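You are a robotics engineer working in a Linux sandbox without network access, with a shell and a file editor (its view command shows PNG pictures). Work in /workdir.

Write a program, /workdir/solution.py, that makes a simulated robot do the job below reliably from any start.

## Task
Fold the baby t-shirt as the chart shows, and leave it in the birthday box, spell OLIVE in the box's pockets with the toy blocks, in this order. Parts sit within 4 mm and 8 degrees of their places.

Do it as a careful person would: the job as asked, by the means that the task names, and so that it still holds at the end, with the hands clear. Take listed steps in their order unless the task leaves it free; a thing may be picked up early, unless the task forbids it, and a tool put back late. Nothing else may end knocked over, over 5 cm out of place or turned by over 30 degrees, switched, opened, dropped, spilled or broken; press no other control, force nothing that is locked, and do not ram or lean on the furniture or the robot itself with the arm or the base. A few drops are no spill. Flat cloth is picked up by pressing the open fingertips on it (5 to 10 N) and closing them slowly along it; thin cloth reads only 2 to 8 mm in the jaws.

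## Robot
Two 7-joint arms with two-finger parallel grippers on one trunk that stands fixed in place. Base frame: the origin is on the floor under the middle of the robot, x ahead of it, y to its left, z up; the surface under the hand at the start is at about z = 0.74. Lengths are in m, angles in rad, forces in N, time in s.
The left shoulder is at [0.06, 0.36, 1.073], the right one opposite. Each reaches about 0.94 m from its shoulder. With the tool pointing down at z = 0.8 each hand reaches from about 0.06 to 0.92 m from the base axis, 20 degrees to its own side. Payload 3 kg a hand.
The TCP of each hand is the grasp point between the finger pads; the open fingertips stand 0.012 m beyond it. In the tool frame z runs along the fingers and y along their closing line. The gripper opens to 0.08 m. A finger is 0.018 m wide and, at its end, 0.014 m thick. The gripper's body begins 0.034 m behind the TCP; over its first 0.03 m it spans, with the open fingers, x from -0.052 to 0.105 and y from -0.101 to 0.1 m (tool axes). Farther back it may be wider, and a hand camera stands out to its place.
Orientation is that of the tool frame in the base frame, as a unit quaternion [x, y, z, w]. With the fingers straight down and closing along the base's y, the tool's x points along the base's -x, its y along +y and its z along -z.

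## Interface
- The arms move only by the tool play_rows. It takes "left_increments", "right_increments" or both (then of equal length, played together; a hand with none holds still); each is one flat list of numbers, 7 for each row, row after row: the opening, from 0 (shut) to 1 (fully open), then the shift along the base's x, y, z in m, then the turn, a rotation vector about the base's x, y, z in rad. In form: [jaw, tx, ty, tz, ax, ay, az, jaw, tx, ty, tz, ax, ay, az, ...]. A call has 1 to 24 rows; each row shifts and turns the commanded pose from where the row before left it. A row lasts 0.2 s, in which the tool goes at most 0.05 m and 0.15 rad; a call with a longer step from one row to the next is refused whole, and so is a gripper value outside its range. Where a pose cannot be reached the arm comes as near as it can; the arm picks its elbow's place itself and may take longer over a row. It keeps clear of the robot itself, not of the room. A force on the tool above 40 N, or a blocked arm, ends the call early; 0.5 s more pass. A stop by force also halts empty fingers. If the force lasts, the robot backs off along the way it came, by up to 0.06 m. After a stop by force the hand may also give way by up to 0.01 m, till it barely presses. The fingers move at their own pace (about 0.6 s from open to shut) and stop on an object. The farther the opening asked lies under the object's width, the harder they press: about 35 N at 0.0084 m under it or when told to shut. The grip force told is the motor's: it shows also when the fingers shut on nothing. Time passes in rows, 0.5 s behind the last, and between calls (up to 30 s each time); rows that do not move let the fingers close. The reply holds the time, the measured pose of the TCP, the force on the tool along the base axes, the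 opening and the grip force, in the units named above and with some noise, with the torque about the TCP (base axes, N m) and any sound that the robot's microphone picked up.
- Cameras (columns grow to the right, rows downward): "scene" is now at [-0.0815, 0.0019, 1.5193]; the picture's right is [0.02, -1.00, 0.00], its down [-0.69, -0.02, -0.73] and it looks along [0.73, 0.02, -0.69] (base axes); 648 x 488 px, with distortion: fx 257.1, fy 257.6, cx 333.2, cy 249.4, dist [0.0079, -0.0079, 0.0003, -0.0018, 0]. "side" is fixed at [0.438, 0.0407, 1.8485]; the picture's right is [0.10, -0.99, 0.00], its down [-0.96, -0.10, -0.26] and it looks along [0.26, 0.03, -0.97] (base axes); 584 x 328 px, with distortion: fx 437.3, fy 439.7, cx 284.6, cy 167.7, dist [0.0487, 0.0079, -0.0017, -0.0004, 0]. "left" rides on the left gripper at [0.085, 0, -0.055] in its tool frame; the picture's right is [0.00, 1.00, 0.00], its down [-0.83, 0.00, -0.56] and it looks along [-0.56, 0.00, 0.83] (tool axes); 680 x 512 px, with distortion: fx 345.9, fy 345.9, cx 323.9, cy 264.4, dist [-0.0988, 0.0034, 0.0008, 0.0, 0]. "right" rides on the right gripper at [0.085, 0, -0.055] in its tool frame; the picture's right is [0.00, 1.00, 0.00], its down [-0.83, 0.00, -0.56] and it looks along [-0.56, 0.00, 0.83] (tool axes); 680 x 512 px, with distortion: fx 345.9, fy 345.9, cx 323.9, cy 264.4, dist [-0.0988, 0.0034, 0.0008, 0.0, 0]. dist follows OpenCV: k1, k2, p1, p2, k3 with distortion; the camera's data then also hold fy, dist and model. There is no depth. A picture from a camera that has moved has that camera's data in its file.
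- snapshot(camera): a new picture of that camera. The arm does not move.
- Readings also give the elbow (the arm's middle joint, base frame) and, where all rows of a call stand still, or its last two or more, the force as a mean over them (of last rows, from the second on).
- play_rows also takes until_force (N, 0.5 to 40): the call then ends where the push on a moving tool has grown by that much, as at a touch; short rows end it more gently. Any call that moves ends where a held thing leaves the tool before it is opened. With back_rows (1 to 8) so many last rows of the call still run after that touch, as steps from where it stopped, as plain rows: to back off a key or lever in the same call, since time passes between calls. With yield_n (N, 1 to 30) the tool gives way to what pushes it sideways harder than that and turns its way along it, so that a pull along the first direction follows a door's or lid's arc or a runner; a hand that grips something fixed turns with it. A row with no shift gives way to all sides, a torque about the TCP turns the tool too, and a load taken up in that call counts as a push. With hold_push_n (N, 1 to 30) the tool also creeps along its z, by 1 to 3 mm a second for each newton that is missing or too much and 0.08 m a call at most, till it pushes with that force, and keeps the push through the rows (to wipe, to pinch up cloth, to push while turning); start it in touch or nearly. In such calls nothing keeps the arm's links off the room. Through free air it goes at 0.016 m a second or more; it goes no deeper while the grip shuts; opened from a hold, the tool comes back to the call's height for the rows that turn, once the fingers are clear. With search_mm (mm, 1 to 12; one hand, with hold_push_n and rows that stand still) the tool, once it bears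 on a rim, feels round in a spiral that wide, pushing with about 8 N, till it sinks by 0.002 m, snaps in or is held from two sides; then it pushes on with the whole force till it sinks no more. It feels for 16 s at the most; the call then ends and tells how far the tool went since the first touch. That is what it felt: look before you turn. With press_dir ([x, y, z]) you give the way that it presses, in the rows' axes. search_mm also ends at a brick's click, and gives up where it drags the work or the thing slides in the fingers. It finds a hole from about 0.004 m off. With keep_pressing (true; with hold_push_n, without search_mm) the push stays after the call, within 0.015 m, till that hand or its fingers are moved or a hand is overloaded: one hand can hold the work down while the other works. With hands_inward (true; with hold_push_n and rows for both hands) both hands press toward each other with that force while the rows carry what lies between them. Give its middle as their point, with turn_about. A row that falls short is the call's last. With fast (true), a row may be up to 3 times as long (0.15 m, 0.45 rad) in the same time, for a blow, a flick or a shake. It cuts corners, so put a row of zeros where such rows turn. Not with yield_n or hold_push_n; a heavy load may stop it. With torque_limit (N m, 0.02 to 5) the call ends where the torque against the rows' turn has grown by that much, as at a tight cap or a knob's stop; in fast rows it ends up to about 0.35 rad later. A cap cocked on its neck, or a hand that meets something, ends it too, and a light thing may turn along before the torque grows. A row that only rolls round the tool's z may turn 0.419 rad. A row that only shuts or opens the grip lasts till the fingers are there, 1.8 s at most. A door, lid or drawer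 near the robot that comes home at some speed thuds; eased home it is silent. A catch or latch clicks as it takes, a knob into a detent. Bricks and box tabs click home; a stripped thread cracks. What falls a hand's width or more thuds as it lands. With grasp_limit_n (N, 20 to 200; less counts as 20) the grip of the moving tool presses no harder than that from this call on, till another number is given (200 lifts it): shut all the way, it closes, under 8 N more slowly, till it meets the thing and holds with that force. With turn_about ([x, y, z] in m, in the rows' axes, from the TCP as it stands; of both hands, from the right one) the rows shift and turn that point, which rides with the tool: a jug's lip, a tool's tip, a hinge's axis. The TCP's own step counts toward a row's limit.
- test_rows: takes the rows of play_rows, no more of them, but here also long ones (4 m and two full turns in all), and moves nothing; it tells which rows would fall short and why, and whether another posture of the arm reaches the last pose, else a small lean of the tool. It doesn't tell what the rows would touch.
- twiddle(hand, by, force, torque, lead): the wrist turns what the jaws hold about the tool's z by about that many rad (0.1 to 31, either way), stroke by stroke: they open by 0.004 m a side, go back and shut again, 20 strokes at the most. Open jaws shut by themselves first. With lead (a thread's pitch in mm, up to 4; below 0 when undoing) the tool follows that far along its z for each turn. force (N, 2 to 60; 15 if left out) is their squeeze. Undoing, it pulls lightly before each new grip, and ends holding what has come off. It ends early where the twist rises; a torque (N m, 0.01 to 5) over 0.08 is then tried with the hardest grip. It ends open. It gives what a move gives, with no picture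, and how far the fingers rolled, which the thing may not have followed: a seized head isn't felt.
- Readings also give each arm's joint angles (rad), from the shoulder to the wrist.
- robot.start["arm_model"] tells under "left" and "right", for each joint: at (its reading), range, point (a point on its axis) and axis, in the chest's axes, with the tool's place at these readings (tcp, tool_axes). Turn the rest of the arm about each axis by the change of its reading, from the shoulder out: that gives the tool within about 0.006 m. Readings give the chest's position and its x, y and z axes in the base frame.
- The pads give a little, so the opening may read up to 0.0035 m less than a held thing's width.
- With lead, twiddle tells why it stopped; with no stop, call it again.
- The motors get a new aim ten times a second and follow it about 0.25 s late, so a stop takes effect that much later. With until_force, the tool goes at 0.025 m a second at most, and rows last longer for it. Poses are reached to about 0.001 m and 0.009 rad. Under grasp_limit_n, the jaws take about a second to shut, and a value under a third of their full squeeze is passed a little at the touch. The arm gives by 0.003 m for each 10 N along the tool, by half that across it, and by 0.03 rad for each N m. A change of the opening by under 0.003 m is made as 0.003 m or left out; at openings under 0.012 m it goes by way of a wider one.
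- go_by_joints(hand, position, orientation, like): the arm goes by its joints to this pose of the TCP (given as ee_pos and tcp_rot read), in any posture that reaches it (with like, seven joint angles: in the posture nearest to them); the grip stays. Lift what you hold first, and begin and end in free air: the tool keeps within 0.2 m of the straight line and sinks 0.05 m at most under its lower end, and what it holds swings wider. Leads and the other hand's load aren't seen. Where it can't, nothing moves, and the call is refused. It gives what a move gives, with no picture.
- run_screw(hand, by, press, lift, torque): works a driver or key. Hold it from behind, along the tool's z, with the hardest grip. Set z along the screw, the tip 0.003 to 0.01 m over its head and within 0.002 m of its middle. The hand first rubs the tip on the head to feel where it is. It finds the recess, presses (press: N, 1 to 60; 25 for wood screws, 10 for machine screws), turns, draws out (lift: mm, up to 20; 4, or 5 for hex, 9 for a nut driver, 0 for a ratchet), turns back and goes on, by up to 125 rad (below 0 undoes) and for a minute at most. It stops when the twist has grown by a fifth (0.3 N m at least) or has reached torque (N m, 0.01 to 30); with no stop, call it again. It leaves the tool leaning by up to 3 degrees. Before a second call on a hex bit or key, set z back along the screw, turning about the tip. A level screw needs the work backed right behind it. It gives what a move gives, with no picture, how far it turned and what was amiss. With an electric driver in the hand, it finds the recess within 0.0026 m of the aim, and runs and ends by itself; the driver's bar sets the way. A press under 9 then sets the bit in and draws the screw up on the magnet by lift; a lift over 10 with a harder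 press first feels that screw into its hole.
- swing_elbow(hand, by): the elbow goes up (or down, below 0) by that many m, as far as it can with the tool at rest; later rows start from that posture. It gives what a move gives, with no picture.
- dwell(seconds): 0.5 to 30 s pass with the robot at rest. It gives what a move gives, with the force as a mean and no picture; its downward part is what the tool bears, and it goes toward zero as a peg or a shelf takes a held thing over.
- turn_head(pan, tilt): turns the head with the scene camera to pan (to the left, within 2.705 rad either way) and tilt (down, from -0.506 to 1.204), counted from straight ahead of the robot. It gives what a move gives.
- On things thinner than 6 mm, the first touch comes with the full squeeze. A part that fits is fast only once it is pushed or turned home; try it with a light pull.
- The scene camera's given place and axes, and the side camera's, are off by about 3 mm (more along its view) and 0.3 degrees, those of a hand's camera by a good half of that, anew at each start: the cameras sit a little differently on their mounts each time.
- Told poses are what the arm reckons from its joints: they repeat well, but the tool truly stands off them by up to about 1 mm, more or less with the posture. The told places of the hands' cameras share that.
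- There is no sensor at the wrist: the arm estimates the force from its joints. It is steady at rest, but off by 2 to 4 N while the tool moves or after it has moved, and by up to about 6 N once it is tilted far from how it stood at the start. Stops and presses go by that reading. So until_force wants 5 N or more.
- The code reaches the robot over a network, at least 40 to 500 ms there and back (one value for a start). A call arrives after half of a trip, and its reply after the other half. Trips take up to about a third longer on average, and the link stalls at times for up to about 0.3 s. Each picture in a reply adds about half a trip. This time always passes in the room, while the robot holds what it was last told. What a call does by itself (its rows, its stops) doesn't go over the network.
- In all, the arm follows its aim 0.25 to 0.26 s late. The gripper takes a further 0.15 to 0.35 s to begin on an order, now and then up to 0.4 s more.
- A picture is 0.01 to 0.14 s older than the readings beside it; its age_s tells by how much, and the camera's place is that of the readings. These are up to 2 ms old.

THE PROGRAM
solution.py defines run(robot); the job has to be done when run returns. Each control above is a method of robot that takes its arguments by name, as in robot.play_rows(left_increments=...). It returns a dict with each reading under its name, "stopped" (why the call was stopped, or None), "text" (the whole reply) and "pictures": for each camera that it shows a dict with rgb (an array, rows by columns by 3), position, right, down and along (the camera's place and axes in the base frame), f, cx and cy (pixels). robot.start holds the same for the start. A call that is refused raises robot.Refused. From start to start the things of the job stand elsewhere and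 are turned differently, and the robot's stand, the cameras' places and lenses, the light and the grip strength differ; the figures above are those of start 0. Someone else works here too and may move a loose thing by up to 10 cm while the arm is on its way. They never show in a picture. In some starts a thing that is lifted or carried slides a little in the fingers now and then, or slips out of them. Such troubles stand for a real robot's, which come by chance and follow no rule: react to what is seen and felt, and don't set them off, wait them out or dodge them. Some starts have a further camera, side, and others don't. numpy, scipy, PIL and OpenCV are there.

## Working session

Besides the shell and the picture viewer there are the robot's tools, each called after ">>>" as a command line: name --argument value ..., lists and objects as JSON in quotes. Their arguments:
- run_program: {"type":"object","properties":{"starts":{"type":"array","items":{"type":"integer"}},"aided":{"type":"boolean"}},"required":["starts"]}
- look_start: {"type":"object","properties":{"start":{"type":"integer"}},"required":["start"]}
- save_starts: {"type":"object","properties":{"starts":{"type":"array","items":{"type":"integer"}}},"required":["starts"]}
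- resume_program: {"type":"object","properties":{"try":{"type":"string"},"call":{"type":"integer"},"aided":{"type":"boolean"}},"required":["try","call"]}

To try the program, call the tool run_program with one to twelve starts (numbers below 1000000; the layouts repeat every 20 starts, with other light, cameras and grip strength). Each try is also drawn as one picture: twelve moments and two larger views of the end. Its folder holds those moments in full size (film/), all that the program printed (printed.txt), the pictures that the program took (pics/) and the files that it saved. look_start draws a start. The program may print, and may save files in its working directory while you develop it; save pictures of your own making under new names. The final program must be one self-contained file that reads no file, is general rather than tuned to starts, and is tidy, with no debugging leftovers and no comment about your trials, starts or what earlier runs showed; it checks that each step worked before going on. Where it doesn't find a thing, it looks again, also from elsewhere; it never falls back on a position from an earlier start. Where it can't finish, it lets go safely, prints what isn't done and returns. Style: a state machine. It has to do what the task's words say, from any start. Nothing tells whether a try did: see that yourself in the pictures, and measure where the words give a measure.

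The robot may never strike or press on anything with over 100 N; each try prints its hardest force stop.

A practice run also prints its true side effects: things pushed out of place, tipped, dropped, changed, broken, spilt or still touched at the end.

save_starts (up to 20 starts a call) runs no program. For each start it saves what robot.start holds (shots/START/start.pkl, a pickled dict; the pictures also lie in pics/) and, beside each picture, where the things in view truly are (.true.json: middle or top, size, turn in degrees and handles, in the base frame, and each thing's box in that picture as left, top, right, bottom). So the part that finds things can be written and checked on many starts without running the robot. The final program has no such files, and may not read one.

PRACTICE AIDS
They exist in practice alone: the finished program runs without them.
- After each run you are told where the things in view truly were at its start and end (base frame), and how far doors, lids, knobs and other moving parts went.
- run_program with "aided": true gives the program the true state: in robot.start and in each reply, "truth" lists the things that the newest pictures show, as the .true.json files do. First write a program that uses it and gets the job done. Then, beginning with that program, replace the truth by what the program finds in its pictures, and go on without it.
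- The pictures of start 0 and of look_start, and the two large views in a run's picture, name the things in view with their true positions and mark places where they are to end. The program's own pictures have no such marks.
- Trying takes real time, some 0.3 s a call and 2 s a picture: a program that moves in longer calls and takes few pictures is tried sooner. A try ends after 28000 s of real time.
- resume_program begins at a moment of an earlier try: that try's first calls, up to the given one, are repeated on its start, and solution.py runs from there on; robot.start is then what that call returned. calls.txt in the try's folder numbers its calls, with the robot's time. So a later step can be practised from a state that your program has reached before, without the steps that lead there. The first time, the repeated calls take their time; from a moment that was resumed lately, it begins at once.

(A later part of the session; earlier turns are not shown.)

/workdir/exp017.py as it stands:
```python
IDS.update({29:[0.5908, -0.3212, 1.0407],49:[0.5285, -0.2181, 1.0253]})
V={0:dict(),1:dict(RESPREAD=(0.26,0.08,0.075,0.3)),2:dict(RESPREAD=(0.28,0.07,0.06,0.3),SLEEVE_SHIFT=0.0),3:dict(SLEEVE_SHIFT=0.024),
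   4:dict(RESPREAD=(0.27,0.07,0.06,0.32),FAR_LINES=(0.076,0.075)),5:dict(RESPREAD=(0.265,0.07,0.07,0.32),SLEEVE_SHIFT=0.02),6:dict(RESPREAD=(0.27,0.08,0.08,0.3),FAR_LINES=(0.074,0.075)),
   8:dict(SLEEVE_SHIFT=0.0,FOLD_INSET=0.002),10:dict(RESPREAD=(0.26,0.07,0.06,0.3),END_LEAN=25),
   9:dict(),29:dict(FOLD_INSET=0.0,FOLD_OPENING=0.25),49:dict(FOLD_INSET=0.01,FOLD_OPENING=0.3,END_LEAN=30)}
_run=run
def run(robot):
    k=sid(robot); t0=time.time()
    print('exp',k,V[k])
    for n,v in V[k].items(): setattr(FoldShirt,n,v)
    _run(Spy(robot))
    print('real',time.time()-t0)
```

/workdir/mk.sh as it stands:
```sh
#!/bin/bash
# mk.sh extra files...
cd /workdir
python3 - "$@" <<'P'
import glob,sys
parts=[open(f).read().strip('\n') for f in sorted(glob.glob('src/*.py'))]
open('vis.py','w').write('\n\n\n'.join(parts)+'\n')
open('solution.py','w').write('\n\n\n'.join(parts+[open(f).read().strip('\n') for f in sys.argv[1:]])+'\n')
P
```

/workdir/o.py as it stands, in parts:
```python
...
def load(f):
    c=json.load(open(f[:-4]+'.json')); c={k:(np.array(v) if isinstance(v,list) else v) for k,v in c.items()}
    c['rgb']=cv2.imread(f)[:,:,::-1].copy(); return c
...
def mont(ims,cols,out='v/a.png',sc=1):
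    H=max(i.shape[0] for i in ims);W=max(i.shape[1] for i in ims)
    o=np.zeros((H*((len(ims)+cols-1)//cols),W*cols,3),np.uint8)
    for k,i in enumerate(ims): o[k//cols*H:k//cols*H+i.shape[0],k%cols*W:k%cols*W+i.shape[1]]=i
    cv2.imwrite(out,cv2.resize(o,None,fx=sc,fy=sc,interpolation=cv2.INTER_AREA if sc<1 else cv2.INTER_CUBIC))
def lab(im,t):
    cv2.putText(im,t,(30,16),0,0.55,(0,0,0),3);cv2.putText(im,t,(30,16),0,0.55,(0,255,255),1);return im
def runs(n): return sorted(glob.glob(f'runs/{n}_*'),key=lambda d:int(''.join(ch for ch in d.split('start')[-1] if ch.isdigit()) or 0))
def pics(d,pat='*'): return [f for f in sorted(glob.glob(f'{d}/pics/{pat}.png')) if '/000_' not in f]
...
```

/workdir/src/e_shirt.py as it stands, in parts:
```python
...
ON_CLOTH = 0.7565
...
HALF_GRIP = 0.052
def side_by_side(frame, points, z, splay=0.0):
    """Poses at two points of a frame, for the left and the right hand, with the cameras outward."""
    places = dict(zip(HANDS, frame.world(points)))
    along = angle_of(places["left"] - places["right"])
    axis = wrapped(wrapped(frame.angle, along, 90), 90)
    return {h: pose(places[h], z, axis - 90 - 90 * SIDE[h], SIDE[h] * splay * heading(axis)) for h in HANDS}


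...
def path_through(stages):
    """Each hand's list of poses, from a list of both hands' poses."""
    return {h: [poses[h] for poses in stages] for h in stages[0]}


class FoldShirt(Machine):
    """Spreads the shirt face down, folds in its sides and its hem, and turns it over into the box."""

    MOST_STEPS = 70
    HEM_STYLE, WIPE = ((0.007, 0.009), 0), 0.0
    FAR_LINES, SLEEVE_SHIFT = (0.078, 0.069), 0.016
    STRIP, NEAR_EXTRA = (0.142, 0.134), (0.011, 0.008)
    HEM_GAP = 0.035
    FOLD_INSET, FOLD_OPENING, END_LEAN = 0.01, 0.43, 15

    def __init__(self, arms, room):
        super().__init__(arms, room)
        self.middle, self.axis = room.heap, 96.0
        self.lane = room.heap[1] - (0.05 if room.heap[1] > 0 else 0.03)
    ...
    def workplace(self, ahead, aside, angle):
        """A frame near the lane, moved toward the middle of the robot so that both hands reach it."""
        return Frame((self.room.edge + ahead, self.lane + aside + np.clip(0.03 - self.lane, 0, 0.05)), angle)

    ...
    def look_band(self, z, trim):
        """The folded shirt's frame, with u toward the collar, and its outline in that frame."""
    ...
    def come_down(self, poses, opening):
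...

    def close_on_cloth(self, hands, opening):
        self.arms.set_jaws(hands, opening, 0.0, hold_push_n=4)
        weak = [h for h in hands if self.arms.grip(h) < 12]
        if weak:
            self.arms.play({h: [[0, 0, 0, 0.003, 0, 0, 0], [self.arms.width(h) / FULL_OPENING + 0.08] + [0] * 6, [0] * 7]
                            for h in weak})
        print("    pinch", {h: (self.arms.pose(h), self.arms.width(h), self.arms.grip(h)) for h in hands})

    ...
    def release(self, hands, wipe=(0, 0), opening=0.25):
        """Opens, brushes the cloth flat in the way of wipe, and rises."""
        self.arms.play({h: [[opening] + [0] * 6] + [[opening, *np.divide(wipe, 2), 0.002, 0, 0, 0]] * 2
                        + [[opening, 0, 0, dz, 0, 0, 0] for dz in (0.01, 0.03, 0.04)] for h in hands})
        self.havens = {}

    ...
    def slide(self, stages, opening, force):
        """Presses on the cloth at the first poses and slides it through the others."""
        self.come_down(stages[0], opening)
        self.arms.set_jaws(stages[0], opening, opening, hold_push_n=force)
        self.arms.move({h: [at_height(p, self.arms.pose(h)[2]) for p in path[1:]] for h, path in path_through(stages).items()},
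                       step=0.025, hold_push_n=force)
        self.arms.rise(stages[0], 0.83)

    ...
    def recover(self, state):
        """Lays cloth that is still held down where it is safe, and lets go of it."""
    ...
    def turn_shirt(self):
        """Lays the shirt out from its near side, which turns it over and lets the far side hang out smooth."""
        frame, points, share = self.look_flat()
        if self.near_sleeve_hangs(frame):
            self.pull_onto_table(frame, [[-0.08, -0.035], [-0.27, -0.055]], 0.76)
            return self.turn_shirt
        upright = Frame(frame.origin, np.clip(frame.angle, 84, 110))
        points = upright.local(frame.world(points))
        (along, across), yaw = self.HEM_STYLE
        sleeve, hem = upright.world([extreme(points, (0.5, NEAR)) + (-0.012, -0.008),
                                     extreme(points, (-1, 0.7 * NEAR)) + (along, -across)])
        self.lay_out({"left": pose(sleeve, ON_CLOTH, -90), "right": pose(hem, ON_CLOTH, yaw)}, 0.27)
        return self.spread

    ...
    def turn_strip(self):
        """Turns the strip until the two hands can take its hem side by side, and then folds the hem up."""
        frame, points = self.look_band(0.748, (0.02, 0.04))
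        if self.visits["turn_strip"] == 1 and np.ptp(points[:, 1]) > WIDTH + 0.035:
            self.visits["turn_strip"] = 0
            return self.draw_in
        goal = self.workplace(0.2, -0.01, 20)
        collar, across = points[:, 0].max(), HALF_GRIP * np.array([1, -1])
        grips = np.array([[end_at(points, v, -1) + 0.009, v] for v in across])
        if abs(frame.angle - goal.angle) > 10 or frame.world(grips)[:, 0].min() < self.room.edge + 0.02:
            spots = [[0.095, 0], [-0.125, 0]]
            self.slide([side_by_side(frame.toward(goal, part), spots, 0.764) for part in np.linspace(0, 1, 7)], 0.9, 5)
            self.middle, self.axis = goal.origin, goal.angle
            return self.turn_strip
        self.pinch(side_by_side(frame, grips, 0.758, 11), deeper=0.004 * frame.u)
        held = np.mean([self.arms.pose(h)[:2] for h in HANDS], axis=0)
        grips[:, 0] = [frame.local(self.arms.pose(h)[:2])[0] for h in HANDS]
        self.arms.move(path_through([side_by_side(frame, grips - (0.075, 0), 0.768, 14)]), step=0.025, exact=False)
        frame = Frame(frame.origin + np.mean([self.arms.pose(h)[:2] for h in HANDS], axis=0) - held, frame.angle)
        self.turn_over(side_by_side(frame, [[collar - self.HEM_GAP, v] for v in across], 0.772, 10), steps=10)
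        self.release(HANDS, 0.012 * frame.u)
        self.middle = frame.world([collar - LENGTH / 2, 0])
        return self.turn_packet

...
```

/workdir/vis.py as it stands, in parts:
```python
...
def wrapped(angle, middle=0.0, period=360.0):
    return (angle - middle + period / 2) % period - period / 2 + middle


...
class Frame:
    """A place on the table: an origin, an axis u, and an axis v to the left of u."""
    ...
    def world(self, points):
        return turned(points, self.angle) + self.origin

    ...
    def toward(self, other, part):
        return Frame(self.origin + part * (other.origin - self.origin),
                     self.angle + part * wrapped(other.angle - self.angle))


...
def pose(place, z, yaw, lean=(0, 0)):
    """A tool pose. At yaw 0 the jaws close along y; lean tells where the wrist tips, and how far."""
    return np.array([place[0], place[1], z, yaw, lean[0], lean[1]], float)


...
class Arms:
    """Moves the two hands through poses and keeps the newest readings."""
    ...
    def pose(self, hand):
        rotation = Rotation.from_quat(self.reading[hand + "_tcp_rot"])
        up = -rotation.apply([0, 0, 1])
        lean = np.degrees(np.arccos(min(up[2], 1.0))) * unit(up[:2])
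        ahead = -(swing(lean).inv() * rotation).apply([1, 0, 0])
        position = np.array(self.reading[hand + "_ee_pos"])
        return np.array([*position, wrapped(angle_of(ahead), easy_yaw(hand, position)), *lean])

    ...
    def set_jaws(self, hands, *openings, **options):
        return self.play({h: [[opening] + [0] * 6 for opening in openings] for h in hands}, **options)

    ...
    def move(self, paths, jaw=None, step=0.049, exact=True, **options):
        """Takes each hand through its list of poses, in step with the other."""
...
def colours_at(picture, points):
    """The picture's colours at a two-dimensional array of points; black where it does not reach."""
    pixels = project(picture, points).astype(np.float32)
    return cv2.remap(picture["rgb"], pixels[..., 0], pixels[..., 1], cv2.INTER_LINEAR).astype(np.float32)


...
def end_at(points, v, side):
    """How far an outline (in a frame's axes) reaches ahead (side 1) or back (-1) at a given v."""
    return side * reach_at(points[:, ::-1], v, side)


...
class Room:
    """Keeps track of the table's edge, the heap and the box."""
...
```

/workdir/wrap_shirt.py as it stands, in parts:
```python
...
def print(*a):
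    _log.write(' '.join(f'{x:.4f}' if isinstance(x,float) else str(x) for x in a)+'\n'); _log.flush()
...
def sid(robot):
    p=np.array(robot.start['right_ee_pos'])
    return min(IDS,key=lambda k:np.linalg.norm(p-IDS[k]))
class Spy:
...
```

```bash
cd /workdir && head -c 2600 expflip.py; echo ......; for f in exp013.py exp014.py exp016.py exp017.py exp022.py; do echo "# $f"; grep -n "^V\|^[A-Z]=\|^   *[0-9]*:" $f | cut -c1-260 | head -8; done; grep -h -A1 "STOP" runs/025_start{2,3,5,10}/log.txt | grep -v "^--" | cut -c1-200 | head
```

```text
P=dict(inset=0.012,opening=0.45,end_lean=15,step=0.035,peek=False,force=4,lean=25,one_call=False)
P.update(PARAMS)
def one_hand(self,frame,points):
    arms=self.arms; box=self.room.box
    fold=end_at(points,0,-1)+P['inset']; hang=points[:,0].max()-fold
    def at(place,u,z,lean=0.0): return pose(place.world([u,0]),z,place.angle-90,lean*place.u)
    self.come_down({'right':at(frame,fold,0.762)},P['opening'])
    arms.set_jaws(['right'],P['opening'],0.0,hold_push_n=P['force'])
    print('pinch',arms.pose('right'),arms.width('right'),arms.grip('right'))
    if P['peek']: arms.go('left',pose((0.52,0.12),0.95,-60,-42*heading(-60)),jaw=1.0,exact=False)
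    lift=[at(frame,fold+hang*0.8*(1-np.cos(t)),0.76+0.85*hang*np.sin(t)) for t in (0.4,0.8,1.2)]
    over=Frame(frame.world([fold+hang*0.7,0]),frame.angle)
    bed=Frame(box.world([BOX_FRONT+0.195,0]),box.angle+180)
    L=P['lean']
    carry=[at(over.toward(bed,part),0,0.975,L*part) for part in (0.25,0.5,0.75)]+[at(bed,0,0.96,L)]
    lay=[at(bed,u,z,L+(P['end_lean']-L)*u/0.15) for u,z in ((0,0.925),(0.02,0.89),(0.06,0.845),(0.105,0.8),(0.14,0.775),(0.15,0.768))]
    if P['one_call']: arms.go('right',*lift,at(over,0,0.975),*carry,*lay,step=P['step'],exact=False)
    else:
        arms.go('right',*lift,at(over,0,0.975),step=P['step'])
        if P['peek']: arms.picture('left')
        arms.go('right',*carry,step=P['step'])
        if P['peek']: arms.picture('left')
        arms.go('right',*lay[:3],step=0.025,exact=False)
        if P['peek']: arms.picture('left')
        arms.go('right',*lay[3:],step=0.025,exact=False)
    print('laid',arms.width('right'))
    self.release(['right'],opening=0.28)
    self.middle=bed.world([0.07,0])
def shift(self,frame,goal):
    stages=[frame.toward(goal,part) for part in np.linspace(0,1,9 if abs(goal.angle-frame.angle)>60 else 3)]
    self.slide([{"right":pose(st.origin,0.772,st.angle)} for st in stages],0.95,6)
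    self.middle,self.axis=goal.origin,goal.angle
    return self.look_band(0.755,(0.02,0.05))
def two_hands(self,frame,points):
    """end=+1: by the collar end, -1: by the fold"""
    arms=self.arms; box=self.room.box; end=P['end']
    frame,points=shift(self,frame,Frame((0.635,0.0),5 if end>0 else 185))
    if end>0: frame=Frame(frame.origin,frame.angle+180); points=-points
    hg=P.get('half',HALF_GRIP); across=hg*np.array([-1,1])
    folds=np.array([end_at(points,v,-1)+P['inset'] for v in across]); fold=folds.mean()
    hang=points[:,0].max()-fold
    def at(place,u,z,lean=0.0,skew=1.0,wide=0.0,tilt=0.0):
        poses=side_by_side(place,[[u+skew*(f-fold),v+np.sign......
# exp013.py
1:V={0:dict(WAY='N',TIDY='pps'),1:dict(WAY='N',TIDY='spp'),2:dict(WAY='N',TIDY='ddp'),3:dict(WAY='N',TIDY='pds',FOLD_INSET=0.006,FOLD_OPENING=0.35),
2:   4:dict(WAY='N',TIDY='sdp',FOLD_INSET=0.018,FOLD_OPENING=0.6),5:dict(WAY='R',TIDY='pps'),6:dict(WAY='R',TIDY='ssp'),8:dict(WAY='R',TIDY='dps'),
3:   10:dict(WAY='R',TIDY='psd',FOLD_INSET=0.018,FOLD_OPENING=0.6),11:dict(WAY='R1',TIDY='spd'),12:dict(WAY='R1',TIDY='dsp',FOLD_INSET=0.02,FOLD_OPENING=0.7),13:dict(WAY='N',TIDY='ppp')}
# exp014.py
# exp016.py
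1:V={0:dict(TIDY=[('s',0.762,0.0,-0.325,0),('s',0.760,0.0,-0.325,0)]),
2:   1:dict(TIDY=[('s',0.760,0.0,-0.328,1),('s',0.760,0.0,-0.28,1)]),
3:   2:dict(TIDY=[('w',0.7605,0.4,-0.305,1),('w',0.759,0.4,-0.305,1)]),
4:   3:dict(TIDY=[('w',0.762,0.4,-0.305,0),('w',0.7605,0.4,-0.305,0)]),
5:   4:dict(TIDY=[('s',0.7605,0.5,-0.322,1),('s',0.759,0.5,-0.322,1)]),
6:   5:dict(TIDY=[('r',0.008,0.006),('s',0.7605,0.0,-0.325,0)]),
7:   6:dict(TIDY=[('w',0.7605,0.4,-0.305,0),('r',0.008,0.008)]),
8:   8:dict(SPREAD=(0.28,0.10,0.10),LAY_OUT=0.3,TIDY=[('w',0.7605,0.4,-0.305,0),('w',0.7605,0.4,-0.305,0)]),
# exp017.py
2:V={0:dict(),1:dict(RESPREAD=(0.26,0.08,0.075,0.3)),2:dict(RESPREAD=(0.28,0.07,0.06,0.3),SLEEVE_SHIFT=0.0),3:dict(SLEEVE_SHIFT=0.024),
3:   4:dict(RESPREAD=(0.27,0.07,0.06,0.32),FAR_LINES=(0.076,0.075)),5:dict(RESPREAD=(0.265,0.07,0.07,0.32),SLEEVE_SHIFT=0.02),6:dict(RESPREAD=(0.27,0.08,0.08,0.3),FAR_LINES=(0.074,0.075)),
4:   8:dict(SLEEVE_SHIFT=0.0,FOLD_INSET=0.002),10:dict(RESPREAD=(0.26,0.07,0.06,0.3),END_LEAN=25),
5:   9:dict(),29:dict(FOLD_INSET=0.0,FOLD_OPENING=0.25),49:dict(FOLD_INSET=0.01,FOLD_OPENING=0.3,END_LEAN=30)}
# exp022.py
2:A=(0.27,0.07,0.06,0.32); B=(0.27,0.05,0.04,0.32); C=(0.285,0.07,0.06,0.32); D=(0.28,0.05,0.04,0.32); E_=(0.255,0.07,0.06,0.32); F=(0.27,0.04,0.06,0.32); G=(0.27,0.07,0.035,0.32)
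3:V={0:((0.002,0.007,90,0.22),[('x',A),('x',B),('x',C),('x',D),('x',E_)]),
4:   1:((0.002,0.007,45,0.25),[('d',A),('d',B),('d',C),('d',D),('d',E_)]),
5:   2:((0.006,0.017,90,0.3),[('y',A),('y',B),('y',C),('y',D),('y',E_)]),
6:   3:((0.000,0.008,20,0.25),[('h',A),('h',B),('h',C),('h',D),('h',E_)]),
7:   4:((0.006,0.012,60,0.25),[('s',A),('s',F),('s',G),('s',D),('s',C)]),
8:   5:((-0.006,0.010,90,0.25),[('d',B),('d',F),('x',G),('x',F),('x',C)]),
9:   6:((0.006,0.017,90,0.3),[('d',A),('d',G),('h',G),('h',F),('h',A)]),
    STOP 83 stopped in row 2 (left hand): the arm was blocked (forearm on the other arm); the commanded pose is now the me
    stopped in row 2 (left hand): the arm was blocked (forearm on the other arm); the commanded pose is now the measured one
    STOP 58 stopped in row 1 (left hand): the arm was blocked (arm near the other arm); the commanded pose is now the meas
    stopped in row 1 (left hand): the arm was blocked (arm near the other arm); the commanded pose is now the measured one
    STOP 58 stopped in row 12 (right hand): the arm was blocked; the commanded pose is now the measured one
    stopped in row 12 (right hand): the arm was blocked; the commanded pose is now the measured one
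    STOP 60 stopped in row 3 (left hand): the arm was blocked (arm near the other arm); the commanded pose is now the meas
    stopped in row 3 (left hand): the arm was blocked (arm near the other arm); the commanded pose is now the measured one
    STOP 84 stopped in row 2 (left hand): the arm was blocked (arm near the other arm); the commanded pose is now the meas
    stopped in row 2 (left hand): the arm was blocked (arm near the other arm); the commanded pose is now the measured one
```

```bash
cd /workdir && cat > pk2.py <<'E'
import o,re,sys,numpy as np,cv2, vis as S
# band looks, upright: run starts which(list of band indexes)
ims=[]; which=eval(sys.argv[3])
for d in o.runs(sys.argv[1]):
    k=d.split('start')[-1]
    if sys.argv[2]!='all' and k not in sys.argv[2].split(','): continue
    L=[l for l in open(d+'/log.txt') if re.match(r'    (flat|band|box)',l)]
    fs=[f for f in o.pics(d) if 'scene' not in f][1:]
    B=[(l,f) for l,f in zip(L,fs) if l.startswith('    band')]
    for w in which:
        if w>=len(B): continue
        l,f=B[w]; m=re.match(r'\s*band \[(.*?)\] (\S+) length (\S+)',l); fr=S.Frame([float(x) for x in m[1].split()],float(m[2]))
        h=0.19 if float(m[3])>0.25 else 0.11; res=float(sys.argv[5]) if len(sys.argv)>5 else 0.0006
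        U,V=np.meshgrid(np.arange(h,-h,-res),np.arange(0.1,-0.1,-res),indexing='ij'); P=fr.world(np.stack([U,V],-1))
        im=S.colours_at(o.load(f),np.dstack([P,0*U+0.755]))[:,:,::-1]; im=cv2.convertScaleAbs(im,alpha=1.9,beta=-60).copy()
        ims.append(o.lab(im,f'{k} b{w}'))
o.mont(ims,int(sys.argv[4]))
E
python3 pk2.py 025 all "[2]" 5
```

```text
(no output)
```

View /workdir/v/a.png

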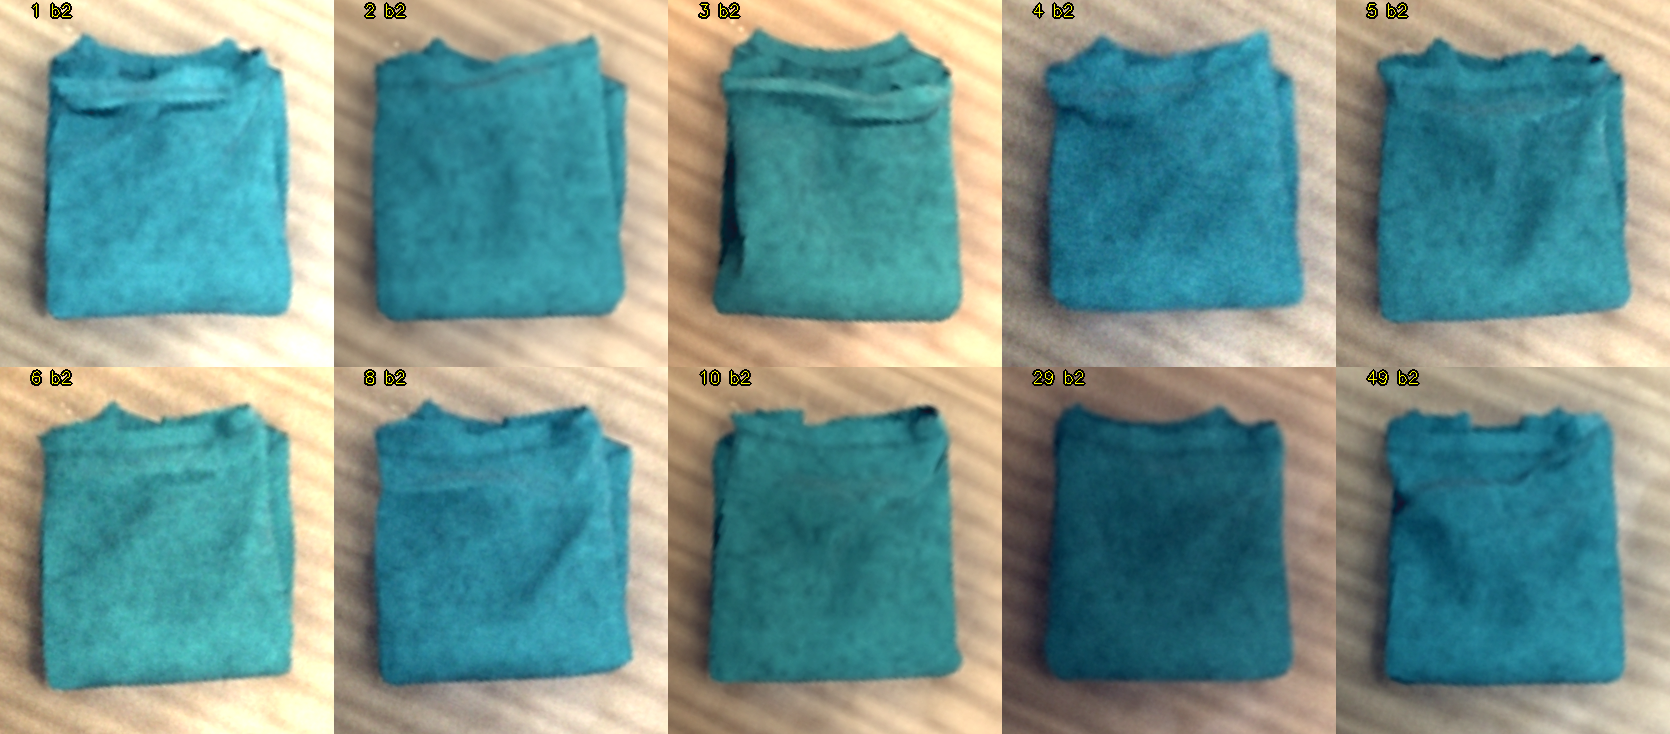

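```bash
cd /workdir && grep -n "" runs/025_start5/calls.txt | sed -n 56,68p | cut -c1-260; ls runs/025_start5/film; python3 - <<'E'
import cv2,o,glob
fs=sorted(glob.glob('runs/025_start5/film/*.png'))
o.mont([o.lab(cv2.imread(f),f[-10:]) for f in fs[6:10]],2)
E
```

```text
56:56 151.4 s play_rows
57:57 152.5 s play_rows
58:58 156.0 s play_rows
59:59 157.2 s play_rows
60:60 158.3 s play_rows
61:61 159.2 s play_rows
62:62 160.3 s play_rows
63:63 163.1 s play_rows
64:64 163.3 s snapshot
65:65 166.1 s play_rows
66:66 168.2 s play_rows
67:67 170.5 s play_rows
68:68 175.2 s play_rows
00_0s.png
01_18s.png
02_31s.png
03_48s.png
04_67s.png
05_86s.png
06_98s.png
07_117s.png
08_146s.png
09_175s.png
10_195s.png
11_224s.png
```

View /workdir/v/a.png

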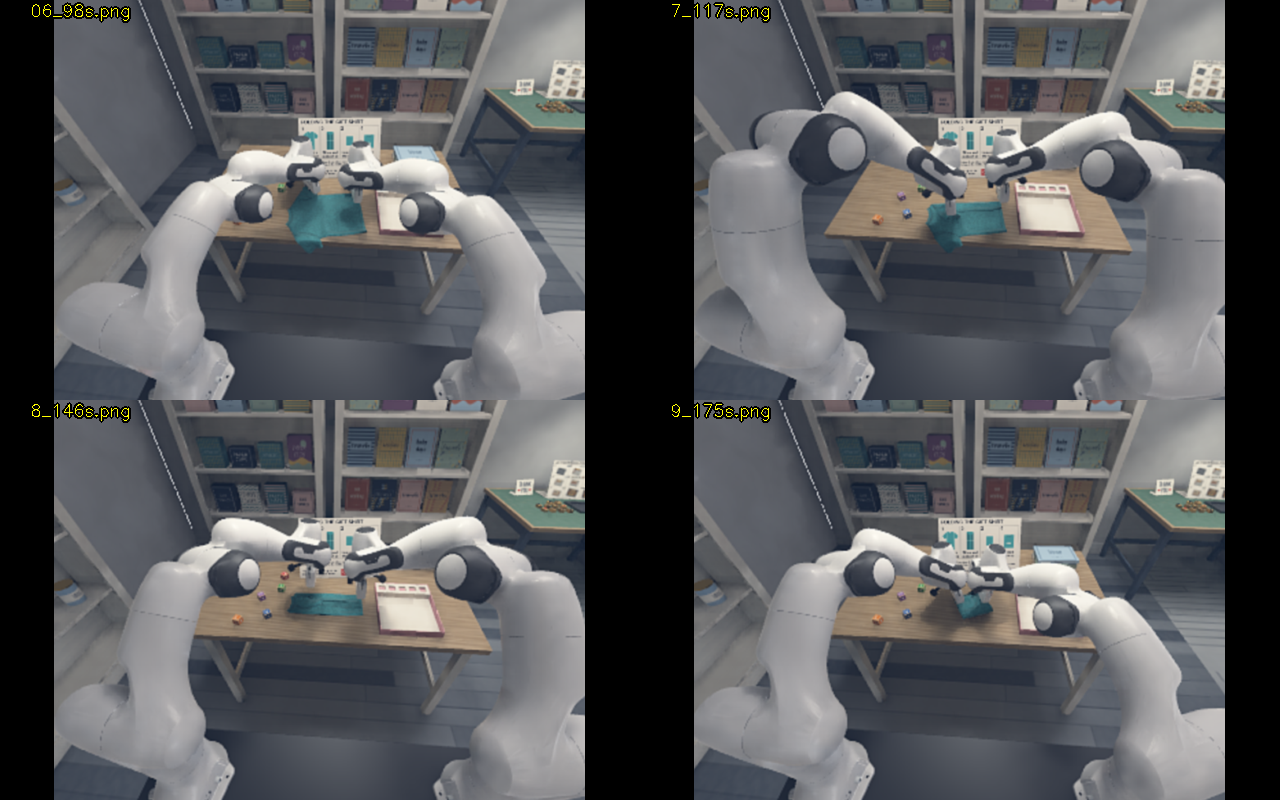

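```bash
cd /workdir && python3 - <<'E'
p='src/e_shirt.py'; s=open(p).read()
s=s.replace("    HEM_STYLE, WIPE = ((0.007, 0.009), 0), 0.0\n","    WIPE, HEM_ASIDE = 0.0, 0.0\n")
s=s.replace('''        (along, across), yaw = self.HEM_STYLE
''','')
s=s.replace("+ (along, -across)])","+ (0.009, -0.006)])").replace('pose(hem, ON_CLOTH, yaw)}, 0.27)','pose(hem, ON_CLOTH, 90)}, 0.27)')
s=s.replace("np.clip(0.03 - self.lane, 0, 0.05)","np.clip(0.03 - self.lane, 0, 0.07)")
s=s.replace('''        goal = self.workplace(0.2, -0.01, 20)
''','''        goal = self.workplace(0.2, -0.027, 24 + 30 * self.lane)
''')
s=s.replace("spots = [[0.095, 0], [-0.125, 0]]","spots = [[0.09, 0.012], [-0.125, -0.012]]")
s=s.replace('''            self.slide([side_by_side(frame.toward(goal, part), spots, 0.764) for part in np.linspace(0, 1, 7)], 0.9, 5)''',
'''            self.slide([side_by_side(frame.toward(goal, part), spots, 0.764) for part in np.linspace(0, 1, 7)], 0.75, 5)''')
s=s.replace("grips - (0.075, 0), 0.768, 14)","grips - (0.09, 0), 0.768, 14)")
s=s.replace("[[collar - self.HEM_GAP, v] for v in across], 0.772, 10)","[[collar - self.HEM_GAP, v + self.HEM_ASIDE] for v in across], 0.772, 11)")
s=s.replace('''    def close_on_cloth(self, hands, opening):
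        self.arms.set_jaws(hands, opening, 0.0, hold_push_n=4)''','''    def close_on_cloth(self, hands, opening, force=4):
        self.arms.set_jaws(hands, opening, 0.0, hold_push_n=force)''')
open(p,'w').write(s)
E
grep -n "def side_by_side" -A7 src/e_shirt.py >/dev/null
cat > exp026.py <<'E'
VAR={'A':(0,0.010,0.43,4),'B':(0,0.007,0.43,10),'C':(10,0.007,0.43,4),'D':(14,0.007,0.43,8),'E':(14,0.011,0.55,6),'F':(10,0.003,0.5,8)}
ORD='CDEFAB'
KS=[0,1,2,3,4,5,6,8,10,11,12,13]
def table_flip(self,frame,points,both,lam,inset,opening,force):
    far=abs(wrapped(frame.angle))>90
    across=HALF_GRIP*np.array([-1,1])*both*(1 if far else -1)
    folds=np.array([end_at(points,v,-1) for v in across])+inset-0.012*np.sin(np.radians(lam)); fold=folds.mean(); hang=points[:,0].max()-fold
    def at(place,u,z,lean=0.0):
        if not both: return {"right": pose(place.world([u,0]),z,wrapped(place.angle-90,90,180),lean*place.u)}
        poses=side_by_side(place,np.stack([u+folds-fold,across],-1),z,10)
        return {h:p+[0,0,0,0,*(lean*place.u)] for h,p in poses.items()}
    P=at(frame,fold,0.766,-lam)
    self.come_down(P,opening); self.close_on_cloth(P,opening,force)
    if not all(map(self.holds_cloth,P)): self.release(P,opening=0.4); return
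    lift=[at(frame,fold+hang*0.8*(1-np.cos(t)),0.76+0.85*hang*np.sin(t),-lam*(1-t/1.2)) for t in (0.4,0.8,1.2)]
    over=Frame(frame.world([fold+hang*0.7,0]),frame.angle)
    bed=Frame((0.745,0.0),180) if far else Frame((0.575,0.0),0)
    L=25 if far else 18; E=15 if far else 10
    carry=[at(over.toward(bed,part),0,0.975,L*part) for part in (0.25,0.5,0.75)]
    lay=[at(bed,u,z-0.004,L+(E-L)*u/0.15) for u,z in ((0,0.925),(0.02,0.89),(0.06,0.845),(0.105,0.8),(0.14,0.775),(0.15,0.768))]
    self.havens,self.middle,self.axis=lay[-1],bed.world([0.07,0]),wrapped(bed.angle+180)
    self.arms.move(path_through(lift+[at(over,0,0.975)]),step=0.035)
    self.arms.move(path_through(carry+[at(bed,0,0.96,L)]),step=0.03,exact=False)
    self.arms.move(path_through(lay),step=0.025,exact=False)
    self.release(lay[0],opening=0.28)
def flips(self,frame,points):
    i=KS.index(self.k); both=i%3!=2
    for n in range(6):
        v=ORD[(i//3*2+i%3+n)%6]; print('flip',v,both,n)
        try: table_flip(self,frame,points,both,*VAR[v])
        except Trouble as t: print('   ',t); self.recover(None)
        frame,points=self.look_band(0.755,(0.02,0.05)); print('    B',np.ptp(points[:,1]))
        if np.ptp(points[:,0])>0.24: break
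FoldShirt.lay_in_box=flips
FoldShirt.check=lambda self:None
def run(robot):
    k=sid(robot); t0=time.time(); FoldShirt.k=k; i=KS.index(k)
    FoldShirt.HEM_ASIDE=-0.007*(i%2); FoldShirt.WIPE=0.014*(i//2%2); FoldShirt.HEM_GAP=0.045
    print('exp',k,FoldShirt.HEM_ASIDE,FoldShirt.WIPE)
    try:
        arms=Arms(Spy(robot)); room=Room(arms); job=FoldShirt(arms,room)
        job.MOST_STEPS=20; job.MOST_TROUBLES=3
        job.run(job.open_heap)
    except Exception: print(traceback.format_exc()[-300:])
    print('real',time.time()-t0)
E
./mk.sh wrap_shirt.py exp026.py && for k in 0 2; do python3 fake4.py "[$k]"; tail -n 16 log.txt | sed 's/array//g; s/  */ /g' | cut -c1-200 ; done
```

```text
 band [0.6729 0. ] -0.0000 length 0.1800 widths [0.15 0.15 0.15 0.15 0.15 0.15 0.15]
 B 0.1500
flip F True 3
 pinch {'left': (([ 0.5859, 0.052 , 0.766 , -90. , -10. , 10. ]), 0.003, 30), 'right': (([ 0.5859, -0.052 , 0.766 , 90. , -10. , -10. ]), 0.003, 30)}
 band [ 0.6471 -0. ] -180.0000 length 0.1800 widths [0.15 0.15 0.15 0.15 0.15 0.15 0.15]
 B 0.1500
flip A True 4
 pinch {'left': (([ 0.725, 0.052, 0.766, -90. , 0. , 10. ]), 0.003, 30), 'right': (([ 0.725, -0.052, 0.766, 90. , -0. , -10. ]), 0.003, 30)}
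 band [0.6729 0. ] -0.0000 length 0.1800 widths [0.15 0.15 0.15 0.15 0.15 0.15 0.15]
 B 0.1500
flip B True 5
 pinch {'left': (([ 0.592, 0.052, 0.766, -90. , 0. , 10. ]), 0.003, 30), 'right': (([ 0.592, -0.052, 0.766, 90. , -0. , -10. ]), 0.003, 30)}
 band [ 0.6471 -0. ] -180.0000 length 0.1800 widths [0.15 0.15 0.15 0.15 0.15 0.15 0.15]
 B 0.1500
225 s: <lambda>
real 0.8794
 band [0.6729 0. ] -0.0000 length 0.1800 widths [0.15 0.15 0.15 0.15 0.15 0.15 0.15]
 B 0.1500
flip B False 3
 pinch {'right': (([ 0.592, 0. , 0.766, 90. , -0. , 0. ]), 0.003, 30)}
 band [ 0.6471 -0. ] -180.0000 length 0.1800 widths [0.15 0.15 0.15 0.15 0.15 0.15 0.15]
 B 0.1500
flip C False 4
 pinch {'right': (([ 0.7301, 0. , 0.766 , 90. , 9.1191, -0.4733]), 0.003, 30)}
 band [0.6729 0. ] -0.0000 length 0.1800 widths [0.15 0.15 0.15 0.15 0.15 0.15 0.15]
 B 0.1500
flip D False 5
 pinch {'right': (([ 0.5891, 0. , 0.766 , 90. , -14. , 0. ]), 0.003, 30)}
 band [ 0.6471 -0. ] -180.0000 length 0.1800 widths [0.15 0.15 0.15 0.15 0.15 0.15 0.15]
 B 0.1500
225 s: <lambda>
real 0.8407
```

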